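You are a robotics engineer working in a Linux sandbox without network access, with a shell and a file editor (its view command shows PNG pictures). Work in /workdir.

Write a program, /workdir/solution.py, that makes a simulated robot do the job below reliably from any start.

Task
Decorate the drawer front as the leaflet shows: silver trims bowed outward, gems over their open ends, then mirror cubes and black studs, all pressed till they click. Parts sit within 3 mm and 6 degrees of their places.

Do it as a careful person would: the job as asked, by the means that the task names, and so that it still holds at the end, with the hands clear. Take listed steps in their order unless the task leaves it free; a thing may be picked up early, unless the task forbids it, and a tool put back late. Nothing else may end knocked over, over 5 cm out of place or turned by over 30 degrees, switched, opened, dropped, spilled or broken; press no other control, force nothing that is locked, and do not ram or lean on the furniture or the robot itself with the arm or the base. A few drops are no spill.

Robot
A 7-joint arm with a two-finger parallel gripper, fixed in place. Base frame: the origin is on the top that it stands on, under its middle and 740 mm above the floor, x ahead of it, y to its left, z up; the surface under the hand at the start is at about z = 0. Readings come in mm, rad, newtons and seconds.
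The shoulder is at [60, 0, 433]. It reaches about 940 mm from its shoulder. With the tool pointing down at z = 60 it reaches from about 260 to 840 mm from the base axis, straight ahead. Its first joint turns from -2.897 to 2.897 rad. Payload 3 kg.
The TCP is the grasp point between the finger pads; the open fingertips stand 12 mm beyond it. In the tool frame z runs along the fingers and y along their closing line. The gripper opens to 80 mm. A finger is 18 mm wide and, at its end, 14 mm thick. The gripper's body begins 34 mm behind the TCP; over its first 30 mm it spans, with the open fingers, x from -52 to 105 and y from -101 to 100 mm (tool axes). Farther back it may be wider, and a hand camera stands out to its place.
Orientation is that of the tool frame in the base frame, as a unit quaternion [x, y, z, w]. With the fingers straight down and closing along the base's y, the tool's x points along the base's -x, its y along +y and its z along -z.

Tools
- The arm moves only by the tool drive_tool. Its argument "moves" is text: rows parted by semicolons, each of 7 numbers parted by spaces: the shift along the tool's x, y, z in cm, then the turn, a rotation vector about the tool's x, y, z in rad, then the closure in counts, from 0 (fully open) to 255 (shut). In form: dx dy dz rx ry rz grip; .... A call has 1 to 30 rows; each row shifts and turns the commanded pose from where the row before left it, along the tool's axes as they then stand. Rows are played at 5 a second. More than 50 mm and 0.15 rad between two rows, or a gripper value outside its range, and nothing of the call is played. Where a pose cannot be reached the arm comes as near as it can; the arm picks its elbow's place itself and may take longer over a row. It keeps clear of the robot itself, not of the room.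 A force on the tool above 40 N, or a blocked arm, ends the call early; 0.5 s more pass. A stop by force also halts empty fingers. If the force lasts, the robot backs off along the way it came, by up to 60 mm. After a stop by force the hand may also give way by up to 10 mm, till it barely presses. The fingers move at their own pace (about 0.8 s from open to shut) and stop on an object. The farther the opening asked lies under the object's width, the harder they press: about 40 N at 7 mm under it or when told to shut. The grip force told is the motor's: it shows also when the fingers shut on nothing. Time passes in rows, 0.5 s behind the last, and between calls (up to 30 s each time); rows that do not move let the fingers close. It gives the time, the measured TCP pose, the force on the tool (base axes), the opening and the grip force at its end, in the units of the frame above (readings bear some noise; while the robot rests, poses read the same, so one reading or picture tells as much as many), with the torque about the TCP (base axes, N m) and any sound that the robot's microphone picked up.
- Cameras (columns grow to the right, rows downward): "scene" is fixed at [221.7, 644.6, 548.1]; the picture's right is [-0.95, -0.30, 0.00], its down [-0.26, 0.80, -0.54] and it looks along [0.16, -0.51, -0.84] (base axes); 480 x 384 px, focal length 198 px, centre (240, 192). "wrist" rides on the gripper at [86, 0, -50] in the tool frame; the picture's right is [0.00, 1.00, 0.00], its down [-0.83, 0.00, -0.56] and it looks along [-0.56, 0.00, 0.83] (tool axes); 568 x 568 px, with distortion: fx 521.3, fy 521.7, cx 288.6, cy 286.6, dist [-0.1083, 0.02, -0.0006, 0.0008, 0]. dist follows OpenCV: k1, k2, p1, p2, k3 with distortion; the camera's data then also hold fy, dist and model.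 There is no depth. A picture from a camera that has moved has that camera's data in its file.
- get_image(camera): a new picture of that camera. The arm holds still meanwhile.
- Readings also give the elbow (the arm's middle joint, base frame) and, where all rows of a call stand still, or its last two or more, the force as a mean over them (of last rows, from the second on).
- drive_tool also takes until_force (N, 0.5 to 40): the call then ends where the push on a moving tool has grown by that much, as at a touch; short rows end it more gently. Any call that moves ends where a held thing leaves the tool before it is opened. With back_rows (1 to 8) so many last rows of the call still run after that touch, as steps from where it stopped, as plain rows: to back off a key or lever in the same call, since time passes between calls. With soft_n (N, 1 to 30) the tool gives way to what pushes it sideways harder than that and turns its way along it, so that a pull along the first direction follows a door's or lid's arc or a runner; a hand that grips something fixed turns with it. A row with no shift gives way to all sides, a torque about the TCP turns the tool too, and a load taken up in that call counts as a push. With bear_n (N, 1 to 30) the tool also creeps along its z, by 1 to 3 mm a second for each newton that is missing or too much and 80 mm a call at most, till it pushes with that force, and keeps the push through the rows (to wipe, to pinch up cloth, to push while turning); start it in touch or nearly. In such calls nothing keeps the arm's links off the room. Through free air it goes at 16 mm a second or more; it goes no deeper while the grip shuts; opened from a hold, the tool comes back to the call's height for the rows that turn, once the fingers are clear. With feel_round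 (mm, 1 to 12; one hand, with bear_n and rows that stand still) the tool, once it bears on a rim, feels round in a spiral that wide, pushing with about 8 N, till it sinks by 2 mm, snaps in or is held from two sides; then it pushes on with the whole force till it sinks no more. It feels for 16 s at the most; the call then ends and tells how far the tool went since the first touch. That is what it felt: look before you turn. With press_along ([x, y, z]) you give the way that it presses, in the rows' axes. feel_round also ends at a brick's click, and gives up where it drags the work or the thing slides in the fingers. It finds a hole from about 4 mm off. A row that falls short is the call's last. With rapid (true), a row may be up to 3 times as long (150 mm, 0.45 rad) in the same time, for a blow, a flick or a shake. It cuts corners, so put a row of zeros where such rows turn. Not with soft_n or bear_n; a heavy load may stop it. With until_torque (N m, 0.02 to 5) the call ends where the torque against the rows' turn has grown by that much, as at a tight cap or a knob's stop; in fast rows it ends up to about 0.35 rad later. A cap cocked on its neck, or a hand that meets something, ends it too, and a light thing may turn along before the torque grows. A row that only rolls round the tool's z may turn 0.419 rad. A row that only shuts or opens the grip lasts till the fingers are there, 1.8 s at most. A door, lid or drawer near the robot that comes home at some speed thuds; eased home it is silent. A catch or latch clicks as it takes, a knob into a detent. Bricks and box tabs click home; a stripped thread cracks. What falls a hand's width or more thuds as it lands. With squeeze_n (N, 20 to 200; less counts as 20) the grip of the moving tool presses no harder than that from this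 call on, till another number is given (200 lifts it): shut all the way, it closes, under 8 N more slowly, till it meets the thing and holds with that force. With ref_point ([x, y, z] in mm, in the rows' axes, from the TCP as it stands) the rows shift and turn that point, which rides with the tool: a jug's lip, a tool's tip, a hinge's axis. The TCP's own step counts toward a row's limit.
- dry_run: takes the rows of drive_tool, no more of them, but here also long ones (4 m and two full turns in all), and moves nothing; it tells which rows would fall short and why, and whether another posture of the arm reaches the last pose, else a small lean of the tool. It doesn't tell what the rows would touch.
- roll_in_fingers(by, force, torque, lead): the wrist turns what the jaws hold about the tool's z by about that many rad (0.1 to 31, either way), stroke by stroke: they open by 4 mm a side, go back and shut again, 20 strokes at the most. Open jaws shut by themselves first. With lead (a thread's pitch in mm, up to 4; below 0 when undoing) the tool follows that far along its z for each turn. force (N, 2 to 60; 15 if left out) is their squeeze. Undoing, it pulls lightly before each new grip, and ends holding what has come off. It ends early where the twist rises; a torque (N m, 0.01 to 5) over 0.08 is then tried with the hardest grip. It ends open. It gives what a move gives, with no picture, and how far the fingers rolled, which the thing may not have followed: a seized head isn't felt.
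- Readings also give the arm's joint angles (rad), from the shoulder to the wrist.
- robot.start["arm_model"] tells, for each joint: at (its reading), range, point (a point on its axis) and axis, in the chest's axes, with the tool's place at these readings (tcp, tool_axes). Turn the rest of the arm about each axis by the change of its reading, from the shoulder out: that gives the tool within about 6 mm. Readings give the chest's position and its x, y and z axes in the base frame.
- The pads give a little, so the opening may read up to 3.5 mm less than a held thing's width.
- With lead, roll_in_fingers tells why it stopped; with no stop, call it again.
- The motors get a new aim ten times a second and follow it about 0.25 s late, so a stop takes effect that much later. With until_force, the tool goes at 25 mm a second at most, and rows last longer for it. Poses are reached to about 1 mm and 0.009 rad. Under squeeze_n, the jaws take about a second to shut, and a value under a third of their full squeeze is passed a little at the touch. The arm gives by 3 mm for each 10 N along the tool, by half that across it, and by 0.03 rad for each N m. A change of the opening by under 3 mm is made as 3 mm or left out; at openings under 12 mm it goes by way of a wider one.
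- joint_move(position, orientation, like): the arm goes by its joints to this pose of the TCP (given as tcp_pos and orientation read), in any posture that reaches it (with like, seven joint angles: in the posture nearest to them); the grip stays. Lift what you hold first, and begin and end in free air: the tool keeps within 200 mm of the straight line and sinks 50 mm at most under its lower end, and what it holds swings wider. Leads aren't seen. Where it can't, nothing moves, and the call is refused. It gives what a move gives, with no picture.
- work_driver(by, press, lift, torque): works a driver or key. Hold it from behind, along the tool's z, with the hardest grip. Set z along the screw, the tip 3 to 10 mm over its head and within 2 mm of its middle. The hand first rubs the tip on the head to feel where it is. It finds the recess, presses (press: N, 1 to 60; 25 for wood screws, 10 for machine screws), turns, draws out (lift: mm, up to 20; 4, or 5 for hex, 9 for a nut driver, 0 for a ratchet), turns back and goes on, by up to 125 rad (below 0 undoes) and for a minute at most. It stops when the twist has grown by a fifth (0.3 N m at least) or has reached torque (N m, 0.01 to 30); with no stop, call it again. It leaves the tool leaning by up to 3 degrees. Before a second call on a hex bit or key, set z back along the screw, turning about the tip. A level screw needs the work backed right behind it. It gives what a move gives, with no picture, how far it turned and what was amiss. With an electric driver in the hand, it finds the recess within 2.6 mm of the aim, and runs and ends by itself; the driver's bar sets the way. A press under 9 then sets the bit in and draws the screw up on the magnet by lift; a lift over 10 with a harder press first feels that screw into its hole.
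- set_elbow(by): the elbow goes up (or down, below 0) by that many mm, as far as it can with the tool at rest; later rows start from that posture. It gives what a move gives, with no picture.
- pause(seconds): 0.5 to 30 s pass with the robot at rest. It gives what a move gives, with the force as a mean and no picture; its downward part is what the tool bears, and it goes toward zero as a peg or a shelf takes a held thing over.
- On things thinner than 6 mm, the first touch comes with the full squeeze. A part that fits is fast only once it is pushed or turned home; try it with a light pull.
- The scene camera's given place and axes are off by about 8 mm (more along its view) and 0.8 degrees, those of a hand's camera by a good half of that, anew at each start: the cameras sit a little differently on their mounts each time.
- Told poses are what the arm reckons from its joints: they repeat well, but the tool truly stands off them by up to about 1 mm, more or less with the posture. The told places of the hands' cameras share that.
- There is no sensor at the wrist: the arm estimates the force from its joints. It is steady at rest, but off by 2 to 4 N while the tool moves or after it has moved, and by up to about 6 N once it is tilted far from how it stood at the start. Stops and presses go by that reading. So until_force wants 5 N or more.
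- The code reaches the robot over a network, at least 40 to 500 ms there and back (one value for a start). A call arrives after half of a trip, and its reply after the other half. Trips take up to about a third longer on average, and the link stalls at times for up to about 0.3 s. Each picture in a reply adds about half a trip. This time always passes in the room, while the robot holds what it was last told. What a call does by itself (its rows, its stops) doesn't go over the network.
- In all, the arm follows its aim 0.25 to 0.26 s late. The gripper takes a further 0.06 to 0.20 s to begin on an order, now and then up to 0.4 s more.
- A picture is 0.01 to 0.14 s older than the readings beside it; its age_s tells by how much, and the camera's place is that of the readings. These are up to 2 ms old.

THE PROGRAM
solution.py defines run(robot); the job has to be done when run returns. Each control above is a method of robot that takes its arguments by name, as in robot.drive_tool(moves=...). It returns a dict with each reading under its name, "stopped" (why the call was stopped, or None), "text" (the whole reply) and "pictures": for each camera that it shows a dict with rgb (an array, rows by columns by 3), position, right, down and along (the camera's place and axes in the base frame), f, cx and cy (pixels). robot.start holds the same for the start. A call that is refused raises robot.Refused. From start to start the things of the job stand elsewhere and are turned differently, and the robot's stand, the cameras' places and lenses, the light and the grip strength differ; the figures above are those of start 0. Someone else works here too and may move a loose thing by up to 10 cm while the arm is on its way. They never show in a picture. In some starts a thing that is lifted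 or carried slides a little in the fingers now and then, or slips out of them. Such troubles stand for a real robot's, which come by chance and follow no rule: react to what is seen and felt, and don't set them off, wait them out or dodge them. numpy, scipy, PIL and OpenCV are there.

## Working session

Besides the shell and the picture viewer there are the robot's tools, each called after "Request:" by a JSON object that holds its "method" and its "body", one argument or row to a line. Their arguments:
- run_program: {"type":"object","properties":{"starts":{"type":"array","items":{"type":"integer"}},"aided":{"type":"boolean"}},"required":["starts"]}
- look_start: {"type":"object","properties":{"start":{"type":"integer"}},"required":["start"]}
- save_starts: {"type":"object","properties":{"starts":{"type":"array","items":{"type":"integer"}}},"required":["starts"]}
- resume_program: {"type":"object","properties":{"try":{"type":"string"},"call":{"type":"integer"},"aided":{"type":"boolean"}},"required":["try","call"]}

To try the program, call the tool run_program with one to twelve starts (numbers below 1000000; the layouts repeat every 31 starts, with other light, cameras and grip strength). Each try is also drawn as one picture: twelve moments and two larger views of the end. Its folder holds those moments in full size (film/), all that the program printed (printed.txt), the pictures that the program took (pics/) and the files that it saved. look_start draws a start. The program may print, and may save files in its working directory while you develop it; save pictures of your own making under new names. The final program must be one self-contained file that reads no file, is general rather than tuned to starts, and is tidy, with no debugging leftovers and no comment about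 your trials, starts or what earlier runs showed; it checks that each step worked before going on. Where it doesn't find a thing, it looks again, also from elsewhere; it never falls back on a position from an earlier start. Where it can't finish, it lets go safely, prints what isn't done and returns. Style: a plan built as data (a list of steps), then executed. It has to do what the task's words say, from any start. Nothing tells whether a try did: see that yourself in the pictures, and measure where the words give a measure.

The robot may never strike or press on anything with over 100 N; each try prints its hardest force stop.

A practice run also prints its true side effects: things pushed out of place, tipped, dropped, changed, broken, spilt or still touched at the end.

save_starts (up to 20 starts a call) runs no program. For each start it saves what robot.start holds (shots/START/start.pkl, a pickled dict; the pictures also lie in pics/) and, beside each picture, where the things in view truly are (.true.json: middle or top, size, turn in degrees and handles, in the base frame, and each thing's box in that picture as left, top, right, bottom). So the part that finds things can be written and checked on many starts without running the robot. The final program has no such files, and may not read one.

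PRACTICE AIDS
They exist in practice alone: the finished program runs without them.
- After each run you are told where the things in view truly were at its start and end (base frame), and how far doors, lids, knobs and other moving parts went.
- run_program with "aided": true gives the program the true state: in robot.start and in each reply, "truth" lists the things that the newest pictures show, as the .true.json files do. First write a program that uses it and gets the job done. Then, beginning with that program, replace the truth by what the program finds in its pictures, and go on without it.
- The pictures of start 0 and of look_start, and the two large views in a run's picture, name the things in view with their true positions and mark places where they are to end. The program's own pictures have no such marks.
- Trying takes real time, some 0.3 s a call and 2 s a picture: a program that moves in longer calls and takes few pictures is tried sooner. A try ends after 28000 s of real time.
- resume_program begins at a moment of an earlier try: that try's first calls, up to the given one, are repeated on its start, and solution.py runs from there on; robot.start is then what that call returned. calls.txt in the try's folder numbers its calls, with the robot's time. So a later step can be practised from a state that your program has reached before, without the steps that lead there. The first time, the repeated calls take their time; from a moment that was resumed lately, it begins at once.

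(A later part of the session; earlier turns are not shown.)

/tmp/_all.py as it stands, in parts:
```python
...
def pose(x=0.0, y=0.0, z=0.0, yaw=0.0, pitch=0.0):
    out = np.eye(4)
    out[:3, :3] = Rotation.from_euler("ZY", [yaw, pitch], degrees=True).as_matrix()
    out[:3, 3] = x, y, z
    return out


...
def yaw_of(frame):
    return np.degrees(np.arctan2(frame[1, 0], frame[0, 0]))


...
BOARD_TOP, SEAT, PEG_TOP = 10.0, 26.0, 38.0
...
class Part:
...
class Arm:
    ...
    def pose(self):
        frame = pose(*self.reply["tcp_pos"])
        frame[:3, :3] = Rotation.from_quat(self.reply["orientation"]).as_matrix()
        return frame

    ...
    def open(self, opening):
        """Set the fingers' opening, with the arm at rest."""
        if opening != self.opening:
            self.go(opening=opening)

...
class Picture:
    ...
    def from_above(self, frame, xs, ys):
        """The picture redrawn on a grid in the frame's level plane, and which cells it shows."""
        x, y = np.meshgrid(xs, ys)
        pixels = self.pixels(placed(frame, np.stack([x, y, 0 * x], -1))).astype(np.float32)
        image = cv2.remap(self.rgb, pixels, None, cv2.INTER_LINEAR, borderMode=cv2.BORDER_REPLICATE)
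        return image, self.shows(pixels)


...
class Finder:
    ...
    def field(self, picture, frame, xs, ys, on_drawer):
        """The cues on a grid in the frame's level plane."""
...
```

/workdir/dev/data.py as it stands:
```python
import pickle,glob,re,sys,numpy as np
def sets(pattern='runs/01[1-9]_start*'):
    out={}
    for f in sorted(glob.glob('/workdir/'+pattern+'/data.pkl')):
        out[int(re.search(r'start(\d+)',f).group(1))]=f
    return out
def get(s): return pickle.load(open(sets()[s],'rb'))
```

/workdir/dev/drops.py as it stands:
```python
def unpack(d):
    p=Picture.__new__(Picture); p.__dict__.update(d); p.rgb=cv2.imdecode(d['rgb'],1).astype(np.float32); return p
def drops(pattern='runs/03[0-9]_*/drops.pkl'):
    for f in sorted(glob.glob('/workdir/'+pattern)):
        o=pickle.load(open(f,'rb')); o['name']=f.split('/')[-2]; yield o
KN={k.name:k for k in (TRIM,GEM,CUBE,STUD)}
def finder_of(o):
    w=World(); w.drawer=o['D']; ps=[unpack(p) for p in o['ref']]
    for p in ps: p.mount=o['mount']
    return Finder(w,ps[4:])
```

```bash
cd /workdir && cat src/60_plan.py
```

```text
# ---------------------------------------------------------------- choosing grasps

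LEANS = (0, 10, -10, 20, -20, 30, -26, 37, 43, 50, 60)
HOVER = 62.0


@dataclass(eq=False)
class Transfer:
    part: Part
    grasp: np.ndarray    # the hand's pose when it takes the part
    opening: float       # of the fingers as they come down
    target: np.ndarray   # the part's pose at the end
    cost: float


def tilt_of(frame):
    return np.degrees(np.arccos(np.clip(abs(frame[2, 2]), 0, 1)))


def grasp_poses(world, part):
    """Ways to take a part with the fingers closing level: (cost, hand pose, opening, rise still allowed)."""
    relief = world.relief()
    for point, yaw in part.kind.grasps:
        turned = part.pose @ pose(yaw=yaw + 90)
        if abs(turned[2, 0]) > 0.2:
            continue
        yaw = yaw_of(turned) - 90
        for lean, slide in itertools.product(LEANS, (0, 2.5, -2.5, 5, -5) if part.kind is not TRIM else (0,)):
            frame = hand_pose(placed(part.pose, point) + placed(pose(yaw=yaw), (slide, 0, 0)), yaw, lean)
            for spare in (16, 8):
                rise, most = relief.shortfall(frame, part.kind.width + spare), 4 if part.upright() else 8
                if rise <= most:
                    cost = 0.06 * np.hypot(*point[:2]) + 0.15 * abs(slide) + 0.03 * (16 - spare) + 0.05 * rise
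                    yield cost + world.mistrust(frame), shifted(frame, rise * UP), part.kind.width + spare, most - rise
                    break


def plan_transfer(world, part, targets, steepest, aside=(0, 0, 0)):
    """The easiest way to carry a part to one of the targets, (cost, pose), coming down so far aside of it; or None."""
    after, options, strains = world.changed(part).relief(), [], {}
    for cost, grasp, opening, most in grasp_poses(world, part):
        grip = np.linalg.inv(part.pose) @ grasp
        for extra, target in targets:
            end = target @ grip
            if tilt_of(end) <= steepest and end[2, 2] < 0:
                options.append((cost + extra + (tilt_of(end) / 22) ** 2, grasp, end, opening, most, target))

    def strain(frame, aside=(0, 0, 0)):
        key = (*np.round(frame[:3, 3] / 2.5), *np.round(frame[:3, :3], 2).flat)
        if key not in strains:
            strains[key] = world.strain(frame, shifted(frame, 25 * UP + aside), shifted(frame, HOVER * UP + aside))
        return strains[key]

    best = None
    for cost, grasp, end, opening, most, target in sorted(options, key=lambda option: option[0]):
        if best and cost >= best.cost:
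            break
        if not np.isfinite(strain(grasp)):
            continue
        rise = after.shortfall(shifted(end, -1.5 * UP), part.kind.width + 7)
        if rise > (most + 1 if part.upright() else 0):
            continue
        cost += 0.05 * rise + strain(grasp) + strain(end, aside) + world.mistrust(end)
        cost += 0.002 * abs((yaw_of(end) - yaw_of(grasp) + 180) % 360 - 180)
        if cost < (best.cost if best else np.inf):
            best = Transfer(part, shifted(grasp, rise * UP), opening, target, cost)
    return best


def plan_fitting(world, part, place, aside):
    """A way to bring a part straight to its place, or None."""
    if not part.upright():
        return None
    return plan_transfer(world, part, [(0, place @ pose(yaw=turn)) for turn in part.kind.turns], 44, aside)


def free_spots(world, part, count=8):
    """Spots on the board with room for the part and the fingers, easy to reach and near it: (cost, point)."""
    spots = placed(world.drawer, lattice(np.arange(-390, 391, 15), np.arange(-75, 166, 15), [BOARD_TOP]))
    spots = spots[world.relief().gap(spots, 58 if part.kind is TRIM else 38) > -1]
    spots = spots[~within(spots[:, 0], spots[:, 1], PLATE, 115)]
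    reach = np.linalg.norm(spots[:, :2] - SHOULDER[:2], axis=1)
    costs = np.linalg.norm(spots - part.pose[:3, 3], axis=1) / 400 + np.maximum(0, abs(reach - 480) - 130) / 80
    chosen = []
    for index in np.argsort(costs):
        if all(np.linalg.norm(spots[index] - spot) > 55 for _, spot in chosen):
            chosen.append((costs[index], spots[index]))
    return chosen[:count]


def stood_up(part):
    """The part's pose on a level top: upright, or tipped a little to the side on which it lies now."""
    if part.upright():
        return pose()
    heading = np.degrees(np.arctan2(part.pose[1, 2], part.pose[0, 2]))
    roll = yaw_of(pose(pitch=-np.degrees(np.arccos(part.pose[2, 2]))) @ pose(yaw=-heading) @ part.pose)
    return lying(part.kind, 8, roll)


def resting_places(world, part):
    rest = stood_up(part)
    return [(cost, pose(*spot, yaw) @ rest) for cost, spot in free_spots(world, part) for yaw in range(0, 360, 30)]


def plan_moving(world, part):
    """A way to stand a part on a free spot of the board, or None."""
    return plan_transfer(world, part, resting_places(world, part), 66)


def can_take(world, part):
    return any(np.isfinite(world.strain(grasp, shifted(grasp, HOVER * UP))) for _, grasp, _, _ in grasp_poses(world, part))


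def blockers(world, part):
    """The loose parts without which the hand could take this one."""
    near = [other for other in world.loose if other is not part and apart(other.pose, part.pose) < 130]
    return [other for other in near if can_take(world.changed(other), part)]


def plan_push(world, part):
    """The hand's poses before and after a push with shut fingers that brings the part into the open, or None."""
    relief, others, points = world.relief(), world.changed(part).relief(), np.vstack(part.solids())
    floor, options = support(world.drawer, part.middle()), []
    for heading, length in itertools.product(range(0, 360, 15), (40, 65)):
        way = pose(yaw=heading)[:3, 0]
        moved = Part(part.kind, shifted(part.pose, length * way))
        if (others.gap(points + np.linspace(10, length, 8)[:, None, None] * way, 2).min() < -2
                or support(world.drawer, moved.middle() + 20 * way) != floor):
            continue
        for turn, lean in itertools.product((0, 90, 180, 270), LEANS[:5]):
            hands = [hand_pose((*(part.middle() - back * way)[:2], floor + 17), heading + turn, lean) for back in range(18, 80, 3)]
            start = next((shifted(hand, -4 * way) for hand in hands if relief.shortfall(hand, SHUT) == 0), None)
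            if start is not None:
                path = [shifted(start, along * way) for along in np.linspace(0, length + 6, 5)]
                if relief.shortfall(start, SHUT) == 0 and all(others.shortfall(hand, SHUT) == 0 for hand in path):
                    cost = apart(start, part.pose) / 10 + length / 50 + abs(lean) / 20 + (turn % 180) / 200
                    options.append((cost, start, path[-1], moved))
    for _, start, end, moved in sorted(options, key=lambda option: option[0])[:60]:
        if np.isfinite(world.strain(start, shifted(start, HOVER * UP), end)) and can_take(world.changed(part, moved), moved):
            return start, end
    return None


def way_out(points):
    """The shortest level shift that brings these points out from under the robot's plate."""
    x, y, _ = points[within(points[:, 0], points[:, 1], PLATE, 10)].T
    if not len(x):
        return np.zeros(3)
    shifts = np.array([(PLATE[1] + 10 - x.min(), 0, 0), (0, PLATE[2] - 10 - y.max(), 0), (0, PLATE[3] + 10 - y.min(), 0)])
    return min(shifts, key=np.linalg.norm)


def next_tap(place, kind, misses):
    """The offset from the place at which the pegs are most likely to be found, after these misses."""
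    span = np.arange(-6, 6.1, 0.5)
    offsets = lattice(span, [0] if kind is TRIM else span, [0]) @ place[:3, :3].T
    chance = np.exp(-np.linalg.norm(offsets, axis=1) / 1.1)
    for miss in misses:
        chance *= 1 - 0.97 * np.exp(-(np.linalg.norm((offsets - miss)[:, :2], axis=1) / 1.2) ** 4)
    return offsets[((np.linalg.norm(offsets[:, None] - offsets, axis=-1) < 1.1) @ chance).argmax()]
```

```bash
cd /workdir && cat src/70_job.py
```

```text
# ---------------------------------------------------------------- the job

@dataclass(frozen=True, eq=False)
class Step:
    name: str
    kind: Kind
    place: np.ndarray           # in the drawer's frame
    aside: tuple = (0, 0, 0)    # how far it keeps off its neighbours until it is just over its peg


def side_name(place):
    x, y = place[:2, 3]
    return " ".join(word for word, used in (("far", y > 0), ("near", y < 0), ("right", x > 0), ("left", x < 0)) if used)


PLAN = ([Step(f"the {side_name(place)} trim", TRIM, place) for place in TRIM_PLACES]
        + [Step(f"the {side_name(place)} gem", GEM, place, (0, 5 * np.sign(place[1, 3]), 0)) for place in GEM_PLACES]
        + [Step(f"the {side_name(place)} cube", CUBE, place, 2.5 * np.sign(place[:3, 3]) * (1, 1, 0))
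           for place in INNER_CUBE_PLACES + OUTER_CUBE_PLACES]
        + [Step(f"the {side_name(place)} stud", STUD, place) for place in STUD_PLACES])
SEARCH_AREA = (-540, 540, -190, 195)
ATTEMPTS, TAPS, PUSH = 10, 14, 32


class Job:
    def __init__(self, robot):
        self.world = World()
        self.arm = Arm(robot, self.world)
        self.mount, self.white = np.eye(4), np.ones(3, np.float32)
        self.held, self.grip, self.grip_picture = None, None, None

    # ---- looking

    def picture(self):
        return Picture(self.arm.call("get_image", camera="wrist")["pictures"]["wrist"], self.mount)

    def view(self, point, distance, **choices):
        """A picture of a point from that far, or None if the camera cannot get there."""
        self.arm.open(OPEN)
        return self.picture() if self.arm.aim_camera(point, distance, **choices) else None

    def find_drawer(self):
        """Find the drawer and correct the hand camera's place; gives the pictures taken from high up."""
        pictures = [Picture(data) for data in self.arm.reply["pictures"].values()]
        for bearing in (45, 0, 90, -45, 135, -90, None):
            self.world.drawer = find_board(pictures)
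            if self.world.drawer is not None:
                overview = [self.view(placed(self.world.drawer, (x, 40, 10)), 390) for x in (-360, -120, 120, 360)]
                overview = [picture for picture in overview if picture]
                pictures += overview
                self.world.drawer = find_board(overview or pictures)
                if self.world.drawer is not None and self.measure_drawer():
                    for picture in overview:
                        picture.mount = self.mount
                    return overview
                self.world.drawer = None
            if bearing is not None:
                picture = self.view(placed(pose(*SHOULDER[:2], 0, bearing), (400, 0, 0)), 520)
                pictures += [picture] if picture else []
        raise Trouble("the drawer front was not found")

    def measure_drawer(self):
        """Look at the pegs from several sides and fit the drawer and the camera to them."""
        pictures = []
        for x in (170, 0, -170):
            point = placed(self.world.drawer, (x, 0, 30))
            pictures.append(self.view(point, 210))
            turned = yaw_of(self.arm.pose) + 180 + np.arange(90, 271, 20)
            pictures.append(self.view(point, 210, yaws=turned, leans=(5, 15, 25, 50)))
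        pictures = [picture for picture in pictures if picture]
        fit = calibrate(pictures, self.world.drawer) if len(pictures) >= 4 else None
        if fit:
            self.world.drawer, self.mount = fit
            self.white = white_of(pictures, self.world.drawer)
        note("calibrated", calibrate.info, self.world.drawer[:2, 3], yaw_of(self.world.drawer), self.white)
        return fit is not None

    def shows_whole(self, picture, part):
        points = np.vstack(part.solids())
        steep = picture.eye() - points.mean(0)
        return picture.shows(picture.pixels(points)).all() and steep[2] > 0.8 * np.linalg.norm(steep)

    def study(self, picture, box=SEARCH_AREA, floor=BOARD_TOP):
        """Bring the list of loose parts up to date with a picture; gives its sightings in the box."""
        drawer = self.world.drawer
        xs, ys = np.arange(box[0], box[1] + 1, 5), np.arange(box[2], box[3] + 1, 5)
        rows, columns = np.nonzero(in_view(picture, drawer, xs, ys, floor + 20)[1])
        if not len(rows):
            return []
        box = (xs[columns.min()], xs[columns.max()] + 1, ys[rows.min()], ys[rows.max()] + 1)
        sightings = sight(picture, self.white, drawer, box, LOOKS, floor)
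        loose = [part for part in self.world.loose
                 if not (within(*local(drawer, part.middle())[:2], box, -6) and self.shows_whole(picture, part))]
        for part in (sighting.part() for sighting in distinct(sightings)):
            others = [other for other in loose if not overlap(part, other)]
            if len(others) == len(loose) or self.shows_whole(picture, part):
                loose = others + [part]
        self.world.loose = loose
        return sightings

    def missing(self):
        """Whether fewer parts of some kind are known than the plan needs."""
        known = [part.kind for part in self.world.loose + self.world.fitted]
        return any(known.count(step.kind) < sum(other.kind is step.kind for other in PLAN) for step in PLAN)

    def search(self, around, pictures=(), distance=380):
        """Look over the table, outward from a point, until no part is missing."""
        xs, ys = np.arange(*SEARCH_AREA[:2], 5), np.arange(*SEARCH_AREA[2:], 5)
        x, y = np.meshgrid(xs, ys)
        cells = placed(self.world.drawer, np.stack([x, y, 0 * x + BOARD_TOP], -1))
        unseen = Relief([ROBOT_PLATE]).gap(cells, 25) > 0
        unseen &= ~within(x, y, DRAWER, 30)
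        nearness = 1 / (1 + (np.linalg.norm(cells - around, axis=-1) / 250) ** 2)
        pictures = list(pictures)
        while pictures or (self.missing() and unseen.sum() > 20):
            if pictures:
                picture = pictures.pop()
            else:
                spot = (ndimage.gaussian_filter(unseen * nearness, 14) * unseen).argmax()
                point = cells.reshape(-1, 3)[spot]
                unseen &= np.linalg.norm(cells - point, axis=-1) > 60
                picture = self.view(point, distance)
            if picture:
                self.study(picture)
                shown = picture.from_above(shifted(self.world.drawer, 30 * UP), xs, ys)[1]
                unseen &= ~ndimage.binary_erosion(shown, iterations=7, border_value=1)
        note("search", [(p.kind.name, local(self.world.drawer, p.pose[:3, 3]).round(), p.upright()) for p in self.world.loose])

    def inspect(self, part):
        """Look at a part from close above. Gives it with its exact pose, or None if it is not there."""
        drawer = self.world.drawer
        for _ in range(2):
            middle = part.middle()
            picture = self.view(middle, 190)
            self.world.loose = [other for other in self.world.loose if other is not part]
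            if picture is None:
                return None
            x, y, _ = local(drawer, middle)
            sightings = self.study(picture, (x - 75, x + 75, y - 75, y + 75), support(drawer, middle))
            near = sorted((entry for entry in sightings if np.linalg.norm((entry.part().middle() - middle)[:2]) < 45
                           and entry.look.kind is part.kind), key=lambda entry: -entry.score)
            near = [sharpen(picture, self.white, entry) for entry in near[:3] if entry.score > near[0].score - 0.1]
            if not near:
                return None
            best = max(near, key=lambda entry: entry.score)
            part = best.part()
            if any(overlap(part, other) and other.kind is not part.kind for other in self.world.loose):
                return None
            self.world.loose = [other for other in self.world.loose if not overlap(part, other)] + [part]
            note("inspect", part.kind.name, LOOKS.index(best.look), round(best.score, 2), part.pose[:3, 3], round(yaw_of(best.place), 1))
            if np.linalg.norm((part.middle() - middle)[:2]) < 20:
                break
        return part

    # ---- taking and setting down

    def pick(self, transfer):
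        """Take a part and lift it."""
        arm, part, grasp = self.arm, transfer.part, transfer.grasp
        note("pick", part.kind.name, "grasp", grasp[:3, 3], "yaw %.0f" % (yaw_of(grasp) + 180), "z", grasp[:3, 2], "open", transfer.opening, "cost %.2f" % transfer.cost)
        arm.open(transfer.opening)
        arm.travel(shifted(grasp, HOVER * UP), onward=grasp)
        if not (arm.go(shifted(grasp, 30 * UP), step=16) and arm.go(grasp, step=3, until_force=9)):
            self.world.failures.append(grasp)
            arm.go(shifted(arm.pose, HOVER * UP), step=16)
            raise Trouble(f"the fingers touched something on the way down to the {part.kind.name}")
        arm.settle()
        arm.open(SHUT)
        brief("shut", arm.reply)
        if abs(arm.width - part.kind.width + 1) > 3.5:
            self.world.failures.append(grasp)
            arm.open(transfer.opening)
            arm.go(shifted(grasp, HOVER * UP), step=16)
            raise Trouble(f"the fingers did not close on the {part.kind.name} as expected")
        self.held, self.grip = part, np.linalg.inv(arm.pose) @ part.pose
        self.grip[1, 3] = (np.linalg.inv(grasp) @ part.pose)[1, 3]   # the fingers have centred it
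        self.world.loose.remove(part)
        arm.load, arm.load_width = placed(self.grip, np.vstack(part.kind.solids)), arm.width
        self.grip_picture = self.picture()
        out = way_out(np.vstack(part.solids()))
        if out.any():
            arm.go(shifted(grasp, 18 * UP + out), step=8)
        arm.go(shifted(grasp, HOVER * UP + out), step=16)

    def hand_for(self, target):
        """The hand's pose that puts the held part at the target."""
        return target @ np.linalg.inv(self.grip)

    def let_go(self, rise=HOVER):
        """Open the fingers a little and lift them off; gives the part as it was left."""
        arm, part = self.arm, Part(self.held.kind, self.arm.pose @ self.grip)
        self.held, arm.load = None, NO_LOAD
        arm.open(part.kind.width + 7)
        arm.go(shifted(arm.aim, rise * UP), step=12)
        return part

    def set_down(self, target):
        """Stand the held part on the board."""
        arm, end = self.arm, self.hand_for(target)
        note("set down", target[:3, 3], end[:3, 3], end[:3, 2])
        arm.travel(shifted(end, HOVER * UP), onward=end)
        if arm.go(shifted(end, 22 * UP), step=14) and arm.go(shifted(end, 6 * UP), step=2, until_force=6):
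            arm.go(shifted(end, -8 * UP), step=1, until_force=6)
        brief("touch %.1f" % (arm.pose[2, 3] - end[2, 3]), arm.reply)
        part = self.let_go()
        part.pose = pose(*part.pose[:2, 3], BOARD_TOP, yaw_of(part.pose))
        self.world.loose.append(part)

    def push(self, part, start, end):
        """Slide a part along the table with the shut fingers."""
        arm = self.arm
        note("push", part.kind.name, start[:3, 3], end[:3, 3])
        arm.open(SHUT)
        arm.travel(shifted(start, HOVER * UP), onward=start)
        if arm.go(shifted(start, 30 * UP), step=16) and arm.go(start, step=3, until_force=9):
            arm.go(end, step=3, until_force=12)
            part.pose = shifted(part.pose, 0.85 * (arm.pose - start)[:3, 3])
            arm.go(shifted(arm.pose, 0.1 * (start - end)[:3, 3]), step=3)
        arm.go(shifted(arm.aim, HOVER * UP), step=12)

    def free(self, part):
        """Make a part easier to take: stand it elsewhere, take a neighbour out of the way, or push it."""
        transfer = plan_moving(self.world, part)
        for other in [] if transfer else blockers(self.world, part):
            other = self.inspect(other) if plan_moving(self.world, other) else None
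            transfer = other and plan_moving(self.world, other)
            if transfer:
                break
        if transfer:
            self.pick(transfer)
            self.set_down(transfer.target)
            return
        push = plan_push(self.world, part)
        if push is None:
            raise Trouble(f"the hand finds no way to take the {part.kind.name}")
        self.push(part, *push)

    # ---- fitting

    def press(self, most, free, lowest):
        """Push down in short steps, giving way sideways, till a click, that force or the lowest height."""
        arm, clicks = self.arm, self.arm.clicks
        for _ in range(20):
            push = arm.force - free
            if arm.clicks > clicks or push[2] > most - 2 or arm.pose[2, 3] < lowest:
                break
            move = (*np.clip(0.1 * push[:2], -0.8, 0.8), -np.clip((most - push[2]) / 5, 0.8, 2))
            arm.go(shifted(arm.aim, move), step=0.7, still=2)
            brief("  press %.1f" % (arm.pose[2, 3] - self.ref), arm.reply)
        return arm.clicks > clicks

    def ease_off(self, free):
        """Take the push off without lifting."""
        arm = self.arm
        arm.go(shifted(arm.aim, max(0.0, arm.force[2] - free[2] - 3) / 3.6 * UP), step=3)
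        brief("  eased %.1f" % (arm.pose[2, 3] - self.ref), arm.reply)

    def find_pegs(self, home, aside):
        """Tap around the place until the held part sinks over its pegs. Gives the force read in free air."""
        arm, rim, misses = self.arm, home[2, 3] + PEG_TOP - SEAT, []
        arm.go(shifted(home, 36 * UP + aside), step=9)
        if not arm.go(shifted(home, 15 * UP + aside), step=1.5, until_force=7):
            brief("early %.1f" % (arm.pose[2, 3] - self.ref), arm.reply)
            rim = arm.pose[2, 3]
            if rim > home[2, 3] + 21:
                raise Trouble("something is in the way")
            arm.go(shifted(arm.aim, 3 * UP), step=1.5)
        offset = np.zeros(3)
        for _ in range(TAPS):
            above = shifted(home, offset + (rim + 3 - home[2, 3]) * UP)
            arm.go(above, step=1, until_force=9)
            arm.settle()
            picture = self.picture()
            spy_grip(self)
            if has_slid(self.grip_picture, picture, self.held):
                raise Trouble(f"the {self.held.kind.name} has slid in the fingers")
            free = arm.force
            arm.go(shifted(arm.aim, -18 * UP), step=0.8, until_force=6)
            brief("tap %s %s" % (offset, arm.pose[:3, 3] - home[:3, 3]), arm.reply)
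            for most in (9, 18):
                if arm.pose[2, 3] > rim - 9 and (most == 9 or arm.pose[2, 3] < rim - 1.5):
                    self.press(most, free, rim - 9)
            if arm.pose[2, 3] < rim - 7:
                return free
            misses.append(arm.pose[:3, 3] - home[:3, 3])
            offset = next_tap(home @ self.grip, self.held.kind, misses)
            arm.go(shifted(arm.aim, (rim + 3 - arm.aim[2, 3]) * UP), step=2)
        raise Trouble("the pegs were not found")

    def insert(self, target, aside):
        """Lower the held part over its pegs, press it home and make sure that it sits."""
        arm, home, clicks = self.arm, self.hand_for(target), self.arm.clicks
        self.ref = home[2, 3]
        self.world.failures.append(home)   # until the hand has shown that it gets there
        arm.travel(shifted(home, 50 * UP + aside), onward=home)
        if not (arm.reaches(home) and arm.reaches(shifted(home, 25 * UP + aside))):
            raise Trouble("the arm cannot get down to the place with this grasp")
        self.world.failures.pop()
        free = self.find_pegs(home, aside)
        if arm.clicks == clicks:
            self.press(PUSH, free, home[2, 3] - 6)
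        self.ease_off(free)
        part = self.let_go()
        spy_placed(self, Part(part.kind, target))
        part.pose = target
        if arm.clicks == clicks:
            proud = self.press_on_top(part)
            if arm.clicks == clicks and not (part.kind is TRIM and abs(proud) < 2):
                self.world.loose.append(part)
                raise Trouble(f"the {part.kind.name} did not click home")
        self.world.fitted.append(part)
        note("RESULT", "clicked" if arm.clicks > clicks else "seated")

    def press_on_top(self, part):
        """Press a part that sits on its pegs with the shut fingertips. Gives how proud of its seat it stays."""
        arm = self.arm
        top = arm.aim.copy()
        top[:3, 3] = placed(part.pose, (0, 0, part.kind.height))
        top[2, 3] += top[2, 3] - placed(top, finger_points(SHUT))[:, 2].min()
        self.ref = top[2, 3]
        arm.open(SHUT)
        arm.go(shifted(top, 20 * UP), step=12)
        free = arm.force
        arm.go(shifted(top, -4 * UP), step=1, until_force=6)
        brief("top %.1f" % (arm.pose[2, 3] - self.ref), arm.reply)
        self.press(PUSH + 2 if arm.pose[2, 3] < top[2, 3] + 8 else 12, free, top[2, 3] - 3)
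        proud = arm.pose[2, 3] - top[2, 3]
        self.ease_off(free)
        arm.go(shifted(top, 45 * UP), step=12)
        return proud

    def choose(self, kind, place, aside):
        """The loose part of this kind that is best taken for this place."""
        for distance in (380, 300):
            if not any(part.kind is kind for part in self.world.loose):
                self.search(place[:3, 3], distance=distance)
        parts = sorted((part for part in self.world.loose if part.kind is kind), key=lambda part: apart(part.pose, place))
        if not parts:
            raise Trouble(f"no loose {kind.name} was found")
        return next((part for part in parts if plan_fitting(self.world, part, place, aside)), parts[0])

    def attempt(self, step):
        """One go at a step: fit a part, or bring one to where it can be taken better. Whether it is done."""
        place, aside = self.world.drawer @ step.place, self.world.drawer[:3, :3] @ step.aside
        known = self.choose(step.kind, place, aside)
        part = self.inspect(known)
        if part is None:
            self.search(known.middle())
            return False
        transfer = plan_fitting(self.world, part, place, aside)
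        if transfer:
            self.pick(transfer)
            self.insert(transfer.target, aside)
            return True
        self.free(part)
        return False

    def recover(self):
        """Get the hand clear and empty again, and look for a part that has slipped out."""
        arm = self.arm
        if arm.pose[2, 3] < 80:
            arm.go(shifted(arm.pose, (105 - arm.pose[2, 3]) * UP), step=10)
        if len(arm.load):
            self.put_back()
        elif self.held:
            self.held = None
            self.search(arm.pose[:3, 3])
            spy_all(self)

    def put_back(self):
        """Stand the held part on a free spot of the board."""
        part = Part(self.held.kind, self.arm.pose @ self.grip)
        ends = [(cost + self.world.strain(self.hand_for(target)), target)
                for cost, target in resting_places(self.world, part)[:48]]
        self.set_down(min(ends, key=lambda entry: entry[0])[1])

    def carry_out(self, step):
        for _ in range(ATTEMPTS):
            try:
                self.recover()
                if self.attempt(step):
                    return
            except Trouble as trouble:
                print(f"{step.name}: {trouble}")
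                spy_dump(self)
        raise Trouble(f"{step.name} could not be fitted")

    def withdraw(self):
        """Set down what is still held and lift the open hand clear of the work."""
        arm = self.arm
        with contextlib.suppress(Trouble):
            if len(arm.load):
                self.recover()
        with contextlib.suppress(Trouble):
            if len(arm.load):
                arm.go(shifted(arm.aim, -arm.aim[2, 3] * UP), step=2, until_force=6)
                self.let_go()
        arm.go(shifted(arm.aim, max(0, 110 - arm.aim[2, 3]) * UP), step=12)
        arm.open(OPEN)
        arm.back_out()


def run(robot):
    job, done = Job(robot), 0
    spy_on(job)
    try:
        job.search(np.zeros(3), job.find_drawer())
        spy_dump(job)
        for step in PLAN:
            note("STEP", step.name, job.arm.reply["t"])
            job.carry_out(step)
            done += 1
        print("All parts are fitted.")
    except Trouble as trouble:
        print(f"Stopped: {trouble}. Not done: {', '.join(step.name for step in PLAN[done:])}.")
    job.withdraw()
    spy_end(job)
```

```bash
cd /workdir && cat dev/devlib.py dev/drops.py dev/t25.py dev/e5.py dev/rep.sh dev/lib.py; ls runs | tail -8
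```

```text
import pickle, time
np.set_printoptions(precision=2,suppress=True,linewidth=170)
KINDS={'bowed trim':TRIM,'gem plug':GEM,'mirror cube':CUBE,'black gem stud':STUD}
def truth_drawer(tr):
    for t in tr:
        if t['name']=='drawer front': return pose(*t['centre'][:2],0,t['yaw'])
def truth_part(t):
    k=KINDS[t['name']]; off={TRIM:(7.6,0),GEM:(0,2.9)}.get(k,(0,0))
    return Part(k,pose(*t['centre'][:2],t['foot_top_z'][0],t['yaw'])@pose(*off))
def merge_truth(known,tr):
    for t in tr:
        if t['name'] in KINDS and not any(u['name']==t['name'] and np.hypot(*(np.array(u['centre'])-t['centre'])[:2])<8 for u in known): known.append(t)
def brief(tag,r):
    extra=[l for l in r['text'].split('\n') if not l.split(':')[0] in ('t','tcp_pos','orientation','ft_force','torque','grip_width','grasp_force','joint angles','elbow','chest position','chest axes',"joints allow a turn about the tool's z of",'truth')]
    print(tag,"#%d"%SPY.get("n",0),"t",r["t"],r['tcp_pos'],'F',r['ft_force'],'T',r['torque'],'w',r['grip_width'],r["grasp_force"],[e[:16] for e in extra if not e.startswith("mean") and not e.startswith("stops so")])
import builtins
_log=None
def print(*a,**k):
    global _log
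    if _log is None: _log=open('log.txt','w')
    builtins.print(*a,**k,file=_log,flush=True)
note=print
SPY={'things':[]}
def spy_on(job):
    arm=job.arm; call=arm.call; SPY['n']=0; SPY['things']=list(arm.reply.get('truth') or [])
    SPY['aided']='truth' in arm.reply
    def spy(c,**a):
        w=arm.width; q=arm.joints
        SPY['n']+=1
        try: r=call(c,**a)
        except Trouble:
            print('DROP call',SPY['n'],c,arm.reply['t'],arm.reply['tcp_pos'],arm.width); raise
        except Exception:
            SPY['n']-=1; raise
        if c=='joint_move': print('JM',SPY['n'],r['t'],q.tolist(),np.round(a['like'],3).tolist(),arm.joints.tolist())
        for l in r['text'].splitlines():
            if l.startswith('heard') and 'snap' not in l: print('SOUND call',SPY['n'],c,l)
        if r.get('stopped') and 'as much as was asked' not in r['stopped']: print('STOP call',SPY['n'],c,r['stopped'])
        if job.held is not None and abs(arm.width-w)>0.6 and arm.opening==SHUT: print('WIDTH call',SPY['n'],c,w,'->',arm.width,arm.reply['tcp_pos'])
        for t in r.get('truth') or []:
            if t['name'] in ('leaflet','drawer front','green project board'):
                old=SPY.get(t['name'])
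                if old is None or np.abs(np.array(old['centre'])-t['centre']).max()>1.5 or abs(old['yaw']-t['yaw'])>1.5:
                    if old: print('MOVED call',SPY['n'],c,t['name'],old['centre'],old['yaw'],'->',t['centre'],t['yaw'])
                    SPY[t['name']]=t
        if r.get('truth'): SPY['now']=r['truth']
        return r
    arm.call=spy
def spy_cmp(part):
    c=[t for t in SPY.get('now',[]) if KINDS.get(t['name']) is part.kind]
    if not c: return 'unseen'
    t=min(c,key=lambda t:np.linalg.norm(np.array(t['centre'])-part.middle()))
    q=truth_part(t); per={TRIM:360,GEM:120,CUBE:90,STUD:1e-6}[part.kind]
    return 'd',q.pose[:3,3]-part.pose[:3,3],'dyaw %.1f'%((t['yaw']-yaw_of(part.pose)+per/2)%per-per/2),'tilt',t['tilt']
def spy_grip(job):
    if SPY['aided']: print('GRIP call',SPY['n'],*spy_cmp(Part(job.held.kind,job.arm.pose@job.grip)))
def spy_dump(job):
    w=job.world
    pickle.dump(dict(D=w.drawer,mount=job.mount,white=job.white,q=job.arm.joints,loose=[(p.kind.name,p.pose) for p in w.loose],fitted=[(p.kind.name,p.pose) for p in w.fitted],truth=SPY.get('now')),open('world_%03d.pkl'%SPY['n'],'wb'))
def spy_placed(job,part):
    return
    job.picture(); print('PLACED call',SPY['n'],*spy_cmp(part))
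def spy_all(job):
    print('ALL',[(t['name'],t['centre'],t['yaw'],t['tilt']) for t in SPY.get('now',[]) if t['name'] in KINDS])
def spy_end(job):
    print('END',job.arm.reply['t'],'calls',SPY['n'],'fitted',len(job.world.fitted))
def unpack(d):
    p=Picture.__new__(Picture); p.__dict__.update(d); p.rgb=cv2.imdecode(d['rgb'],1).astype(np.float32); return p
def drops(pattern='runs/03[0-9]_*/drops.pkl'):
    for f in sorted(glob.glob('/workdir/'+pattern)):
        o=pickle.load(open(f,'rb')); o['name']=f.split('/')[-2]; yield o
KN={k.name:k for k in (TRIM,GEM,CUBE,STUD)}
def finder_of(o):
    w=World(); w.drawer=o['D']; ps=[unpack(p) for p in o['ref']]
    for p in ps: p.mount=o['mount']
    return Finder(w,ps[4:])
exec(open('/workdir/dev/lib.py').read()); exec(open('/workdir/dev/drops.py').read())
for o in drops(*sys.argv[1:]):
    F=finder_of(o); w=F.world
    for i,d in enumerate(o['drops']):
        w.fitted=[Part(KN[k],p) for k,p in d['fitted']]
        c=np.array(d['t']['centre'],float); lc=local(w.drawer,c); on=bool(within(*lc[:2],DRAWER)); kind=KN[d['kind']]
        looks=[l for l in LOOKS if l.kind is kind]; line='%s/%d %s %3d %s'%(o['name'][9:],i,d['kind'][:4],d['t']['tilt'],'ON ' if on else 'off')
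        for k in (0,1):
            if d['pics'][k] is None: continue
            p=unpack(d['pics'][k])
            good=lambda s:np.linalg.norm((s.part().middle()-c)[:2])<14
            ss=F.sight(p,DRAWER,looks,True)
            bad=max([s.score for s in ss if not good(s)],default=0)
            if not on: ss=F.sight(p,(lc[0]-75,lc[0]+75,lc[1]-75,lc[1]+75),looks,False)
            g=sorted([s for s in ss if good(s)],key=lambda s:-s.score)
            if k==1: g=sorted([F.sharpen(p,s) for s in g[:4]],key=lambda s:-s.score)
            seen={}
            for s in g: seen.setdefault(LOOKS.index(s.look),s.score)
            line+=' | false %.2f '%bad+' '.join('%d:%.2f'%kv for kv in seen.items()).ljust(27)
            if k==1 and g:
                line+=' '+(' '.join('%.1f'%v for v in (g[0].part().middle()-c)))
                if d['t']['tilt']<3 and kind is not STUD: per=g[0].look.period; line+=' yaw %.1f'%((yaw_of(g[0].place)-d['t']['yaw']+per/2)%per-per/2)
        print(line,flush=True)

def pack(p): 
    q=copy.copy(p); d=dict(q.__dict__); d['rgb']=cv2.imencode('.png',p.rgb.astype(np.uint8))[1]; return d
def run(robot):
    job=Job(robot); spy_on(job); arm=job.arm; w=job.world
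    seed=int(abs(robot.start['pictures']['wrist']['f']*1000))%10000; rng=np.random.default_rng(seed)
    taken=[]; pic=job.picture
    def picture():
        p=pic(); taken.append(p); return p
    job.picture=picture
    job.search(np.zeros(3),job.find_drawer())
    out=dict(D=w.drawer,mount=job.mount,white=job.white,ref=[pack(p) for p in taken[:10]],drops=[])
    for n,step in enumerate(PLAN):
        place,aside=w.drawer@step.place,w.drawer[:3,:3]@step.aside
        try:
            job.recover()
            if (n==0) or n==6: job.carry_out(step); continue
            c=[p for p in w.loose if p.kind is step.kind and not getattr(p,'dropped',0) and not within(*local(w.drawer,p.middle())[:2],DRAWER,15) and plan_fitting(w,p,place,aside)]
            if not c: continue
            part=job.inspect(min(c,key=lambda p:apart(p.pose,place)))
            tr=part and plan_fitting(w,part,place,aside)
            if not tr: continue
            job.pick(tr); home=job.hand_for(tr.target); mode=rng.choice(['hover','low','move','move'])
            arm.travel(shifted(home,50*UP+aside),onward=home)
            if mode=='low': arm.go(shifted(home,rng.uniform(15,35)*UP+aside),step=9)
            before=[t for t in SPY['now']]
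            if mode=='move':
                d=(tr.grasp-home)[:3,3]*(1,1,0); d/=np.linalg.norm(d)
                a=shifted(home,d*150+55*UP); arm.travel(a)
                row=' '.join('%.4f'%v for v in -d@a[:3,:3]*3.5)+' 0 0 0 '
                k=int(rng.integers(1,4)); arm.load=NO_LOAD
                arm.call('drive_tool',moves=';'.join(row+('255' if i<k else '60') for i in range(4))); arm.aim=arm.pose; arm.opening=61
                at=placed(a,(0,0,0))-d*35*k
            else:
                arm.load=NO_LOAD; arm.open(step.kind.width+14); at=arm.pose[:3,3]
            job.held=None
            arm.go(shifted(arm.aim,60*UP),step=12)
            far=job.view(np.r_[at[:2],26],330); 
            ts=[t for t in SPY['now'] if KINDS.get(t['name']) is step.kind and not any(np.linalg.norm((p.middle()-t['centre'])[:2])<9 for p in w.loose+w.fitted)]
            if not ts: print('OUT',step.kind.name,mode,'lost'); continue
            t=min(ts,key=lambda t:np.linalg.norm((at-t['centre'])[:2]))
            near=job.view(np.array(t['centre'],float),190); truth=SPY['now']
            side=job.view(np.array(t['centre'],float),190,leans=(0,10,70),yaws=yaw_of(arm.pose)+180+np.arange(60,301,30))
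            print('OUT',step.kind.name,mode,'at',local(w.drawer,t['centre']).round(),'tilt',t['tilt'],'off %.0f'%np.linalg.norm((at-t['centre'])[:2]),'clicks',arm.clicks)
            out['drops'].append(dict(kind=step.kind.name,mode=mode,t=t,at=at,truth=truth,fitted=[(p.kind.name,p.pose) for p in w.fitted],pics=[p and pack(p) for p in (far,near,side)]))
            p=Part(step.kind,pose(*t['centre'][:2],t['foot_top_z'][1]-step.kind.height,t['yaw'])); p.dropped=1; w.fitted.append(p)
        except Trouble as e: print('trouble',e)
    pickle.dump(out,open('drops.pkl','wb'))
#!/bin/bash
# short report of runs
for d in "$@"; do echo "== $d $(grep -E '^END' $d/log.txt) | refused $(grep -c ^REFUSED $d/log.txt) | taps $(awk '/^tap/{n++} /^RESULT/{printf "%d%s ", n, substr($NF,1,1); n=0}' $d/log.txt)"
grep -E "^(DROP|SOUND|STOP|WIDTH|MOVED|Stopped|the |early|NOTE)" $d/log.txt | sed 's/; the commanded pose.*//; s/(the readings.*//' | cut -c1-${W:-150} | uniq | head -${N:-8}; grep -v "^$" $d/printed.txt | tail -3 | cut -c1-200; done
import glob,sys
sys.path.insert(0,'/workdir/dev')
_src=''.join(open(f).read() for f in sorted(glob.glob('/workdir/src/*.py')))
open('/tmp/_all.py','w').write(_src)
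exec(compile(_src,'/tmp/_all.py','exec'))
exec(open('/workdir/dev/devlib.py').read().split('import builtins')[0])
import data
028_start21
028_start24
028_start26
029_start24
030_start10
030_start11
030_start17
030_start6
```

```bash
cd /workdir && cat dev/t24.py; time python dev/t25.py 2>&1 | cut -c1-220
```

```text
exec(open('/workdir/dev/lib.py').read()); exec(open('/workdir/dev/drops.py').read())
rows=[]
for o in drops():
    F=finder_of(o); w=F.world
    for i,d in enumerate(o['drops']):
        if (o['name'][9:],i) not in (('10',2),('10',6),('17',8),('11',0),('11',4),('6',7)): continue
        w.fitted=[Part(KN[k],p) for k,p in d['fitted']]
        p=unpack(d['pics'][0]); ch=F.changes(p); top=F.top(p)[0]
        bare=np.exp(F.bare.filled(-3))[...,None]*200*np.ones(3)
        rows.append(np.hstack([bare,top[...,::-1],np.stack([ch[...,1]*120,ch[...,0]*255,ch[...,0]*255],-1)]))
cv2.imwrite('/tmp/m.png',np.vstack(rows).clip(0,255).astype(np.uint8))
10/0 trim   0 ON  | false 0.00 0:0.57                      | false 0.00 0:0.64                      0.6 6.2 0.0 yaw -0.0
10/1 gem 180 off | false 0.34 6:0.75 1:0.72 4:0.56 5:0.55 | false 0.33 6:0.91 1:0.57 4:0.50 5:0.48 -0.9 -3.3 -0.5
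10/2 gem   0 ON  | false 0.00 1:0.42 6:0.41 4:0.39 5:0.39 | false 0.25 1:0.42 5:0.39 4:0.37 6:0.33 -1.6 -3.0 0.5 yaw -0.3
10/3 gem  83 off | false 0.00 4:0.71 5:0.62 1:0.47 6:0.47 | false 0.00 4:0.70 5:0.58 6:0.46 1:0.40 1.8 -0.1 2.0
10/4 gem  83 off | false 0.34 4:0.41 5:0.38               | false 0.00 4:0.57 5:0.43               -1.3 2.1 2.0
10/5 cube   0 ON  | false 0.38 2:0.51                      | false 0.25 2:0.60                      0.2 -1.1 0.2 yaw -0.0
10/6 cube  90 ON  | false 0.29 2:0.46                      | false 0.30 2:0.43                      -0.1 -1.3 0.2
10/7 stud   0 ON  | false 0.25 3:0.75 7:0.71               | false 0.25 3:0.81 7:0.65               0.7 -0.9 0.0
10/8 stud   0 ON  | false 0.25 3:0.77 7:0.73               | false 0.00 3:0.81 7:0.66               0.6 -1.2 -1.0
11/0 trim   0 ON  | false 0.00 0:0.57                      | false 0.00 0:0.61                      0.8 7.9 0.0 yaw -0.6
11/1 gem  83 off | false 0.25 4:0.69 5:0.60 6:0.43        | false 0.00 4:0.68 5:0.60 6:0.47        2.0 3.2 2.0
11/2 gem   0 ON  | false 0.00 4:0.37 5:0.36 6:0.35 1:0.34 | false 0.36 4:0.36 1:0.36 5:0.33 6:0.28 -6.3 7.4 0.0 yaw 18.9
11/3 gem  73 off | false 0.00 4:0.62 5:0.60 6:0.43        | false 0.00 5:0.61 4:0.52 6:0.36        1.9 1.4 -1.2
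11/4 gem   0 ON  | false 0.00 4:0.34 5:0.32 6:0.31 1:0.31 | false 0.28 4:0.32 5:0.29 6:0.28 1:0.26 -1.9 7.8 -2.0 yaw -172.9
11/5 cube   0 ON  | false 0.28 2:0.56                      | false 0.00 2:0.61                      0.1 0.7 0.2 yaw 0.2
11/6 stud   0 ON  | false 0.00 3:0.77 7:0.72               | false 0.00 3:0.81 7:0.65               -0.3 0.7 -1.0
11/7 stud   0 ON  | false 0.00 3:0.77 7:0.73               | false 0.00 3:0.81 7:0.66               0.8 0.4 0.0
17/0 trim   0 ON  | false 0.28 0:0.49                      | false 0.00 0:0.50                      4.7 5.1 0.0 yaw 0.1
17/1 gem 180 off | false 0.26 6:0.68 1:0.66 5:0.57 4:0.50 | false 0.35 6:0.91 1:0.54 5:0.48 4:0.47 -2.5 -0.3 -0.5
17/2 gem 180 off | false 0.00 6:0.73 1:0.70 5:0.57 4:0.51 | false 0.00 6:0.90 1:0.56 4:0.52 5:0.49 2.3 2.4 -0.5
17/3 gem  85 off | false 0.32 4:0.66 5:0.61 1:0.46 6:0.45 | false 0.00 4:0.74 5:0.58 6:0.45        -0.7 0.7 -3.0
17/4 gem  83 off | false 0.00 4:0.40                      | false 0.00 4:0.46                      3.9 -0.8 2.0
17/5 cube   0 ON  | false 0.50 2:0.61                      | false 0.00 2:0.69                      0.2 0.2 0.2 yaw -0.5
17/6 cube   0 ON  | false 0.44 2:0.46                      | false 0.31 2:0.39                      -0.0 0.3 -1.8 yaw -0.0
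17/7 cube  90 ON  | false 0.51 2:0.69                      | false 0.37 2:0.76                      0.8 0.4 0.2
17/8 stud  89 ON  | false 0.25 7:0.73 3:0.67               | false 0.00 7:0.71 3:0.57               0.4 0.4 1.0
17/9 stud   0 ON  | false 0.00 3:0.37 7:0.35               | false 0.00 3:0.36 7:0.34               0.2 1.9 -24.0
6/0 trim   0 ON  | false 0.00 0:0.61                      | false 0.00 0:0.62                      0.1 7.1 0.0 yaw -0.5
6/1 gem  83 off | false 0.00 4:0.62 5:0.48 6:0.47 1:0.46 | false 0.26 4:0.64 5:0.48               0.5 -1.2 2.0
6/2 gem  83 off | false 0.00                            
6/3 gem  83 off | false 0.00 4:0.64 5:0.54               | false 0.00 4:0.63 5:0.53 6:0.47        1.6 3.5 2.0
6/4 gem 180 off | false 0.30 6:0.68 1:0.67 5:0.49 4:0.48 | false 0.00 6:0.89 1:0.52 4:0.50 5:0.47 4.0 2.5 -0.5
6/5 cube   0 ON  | false 0.26 2:0.34                      | false 0.27 2:0.30                      2.0 -4.6 0.2 yaw 7.7
6/6 cube  90 ON  | false 0.27 2:0.37                      | false 0.39 2:0.31                      1.2 0.4 0.2
6/7 stud   0 ON  | false 0.00 3:0.81 7:0.76               | false 0.00 3:0.85 7:0.72               0.9 1.0 0.0
real	0m55.445s
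user	0m55.408s
sys	0m0.276s
```

```bash
cd /workdir && cat > dev/t26.py <<'EOF'
exec(open('/workdir/dev/lib.py').read()); exec(open('/workdir/dev/drops.py').read())
rows=[]
for o in drops():
    F=finder_of(o); w=F.world
    for i,d in enumerate(o['drops']):
        if (o['name'][9:],i) not in (('10',2),('11',2),('11',4),('6',5),('6',6),('17',6)): continue
        w.fitted=[Part(KN[k],p) for k,p in d['fitted']]
        c=np.array(d['t']['centre'],float); p=unpack(d['pics'][1]); span=np.arange(-40,40,0.4)
        fr=pose(*c[:2],SEAT+25,yaw_of(w.drawer)); im=p.from_above(fr,span,span)[0]
        f=F.field(p,fr,span,span,True); e=np.hypot(f[...,2],f[...,3])
        q=unpack(d['pics'][2]) if d['pics'][2] else p; im2=q.from_above(fr,span,span)[0]
        rows.append(np.vstack([im[...,::-1],np.stack([f[...,0]*255]*3,-1),np.stack([e*255]*3,-1),im2[...,::-1]]))
cv2.imwrite('/tmp/m.png',np.hstack(rows).clip(0,255).astype(np.uint8))
EOF
python dev/t26.py
```

```text
(no output)
```

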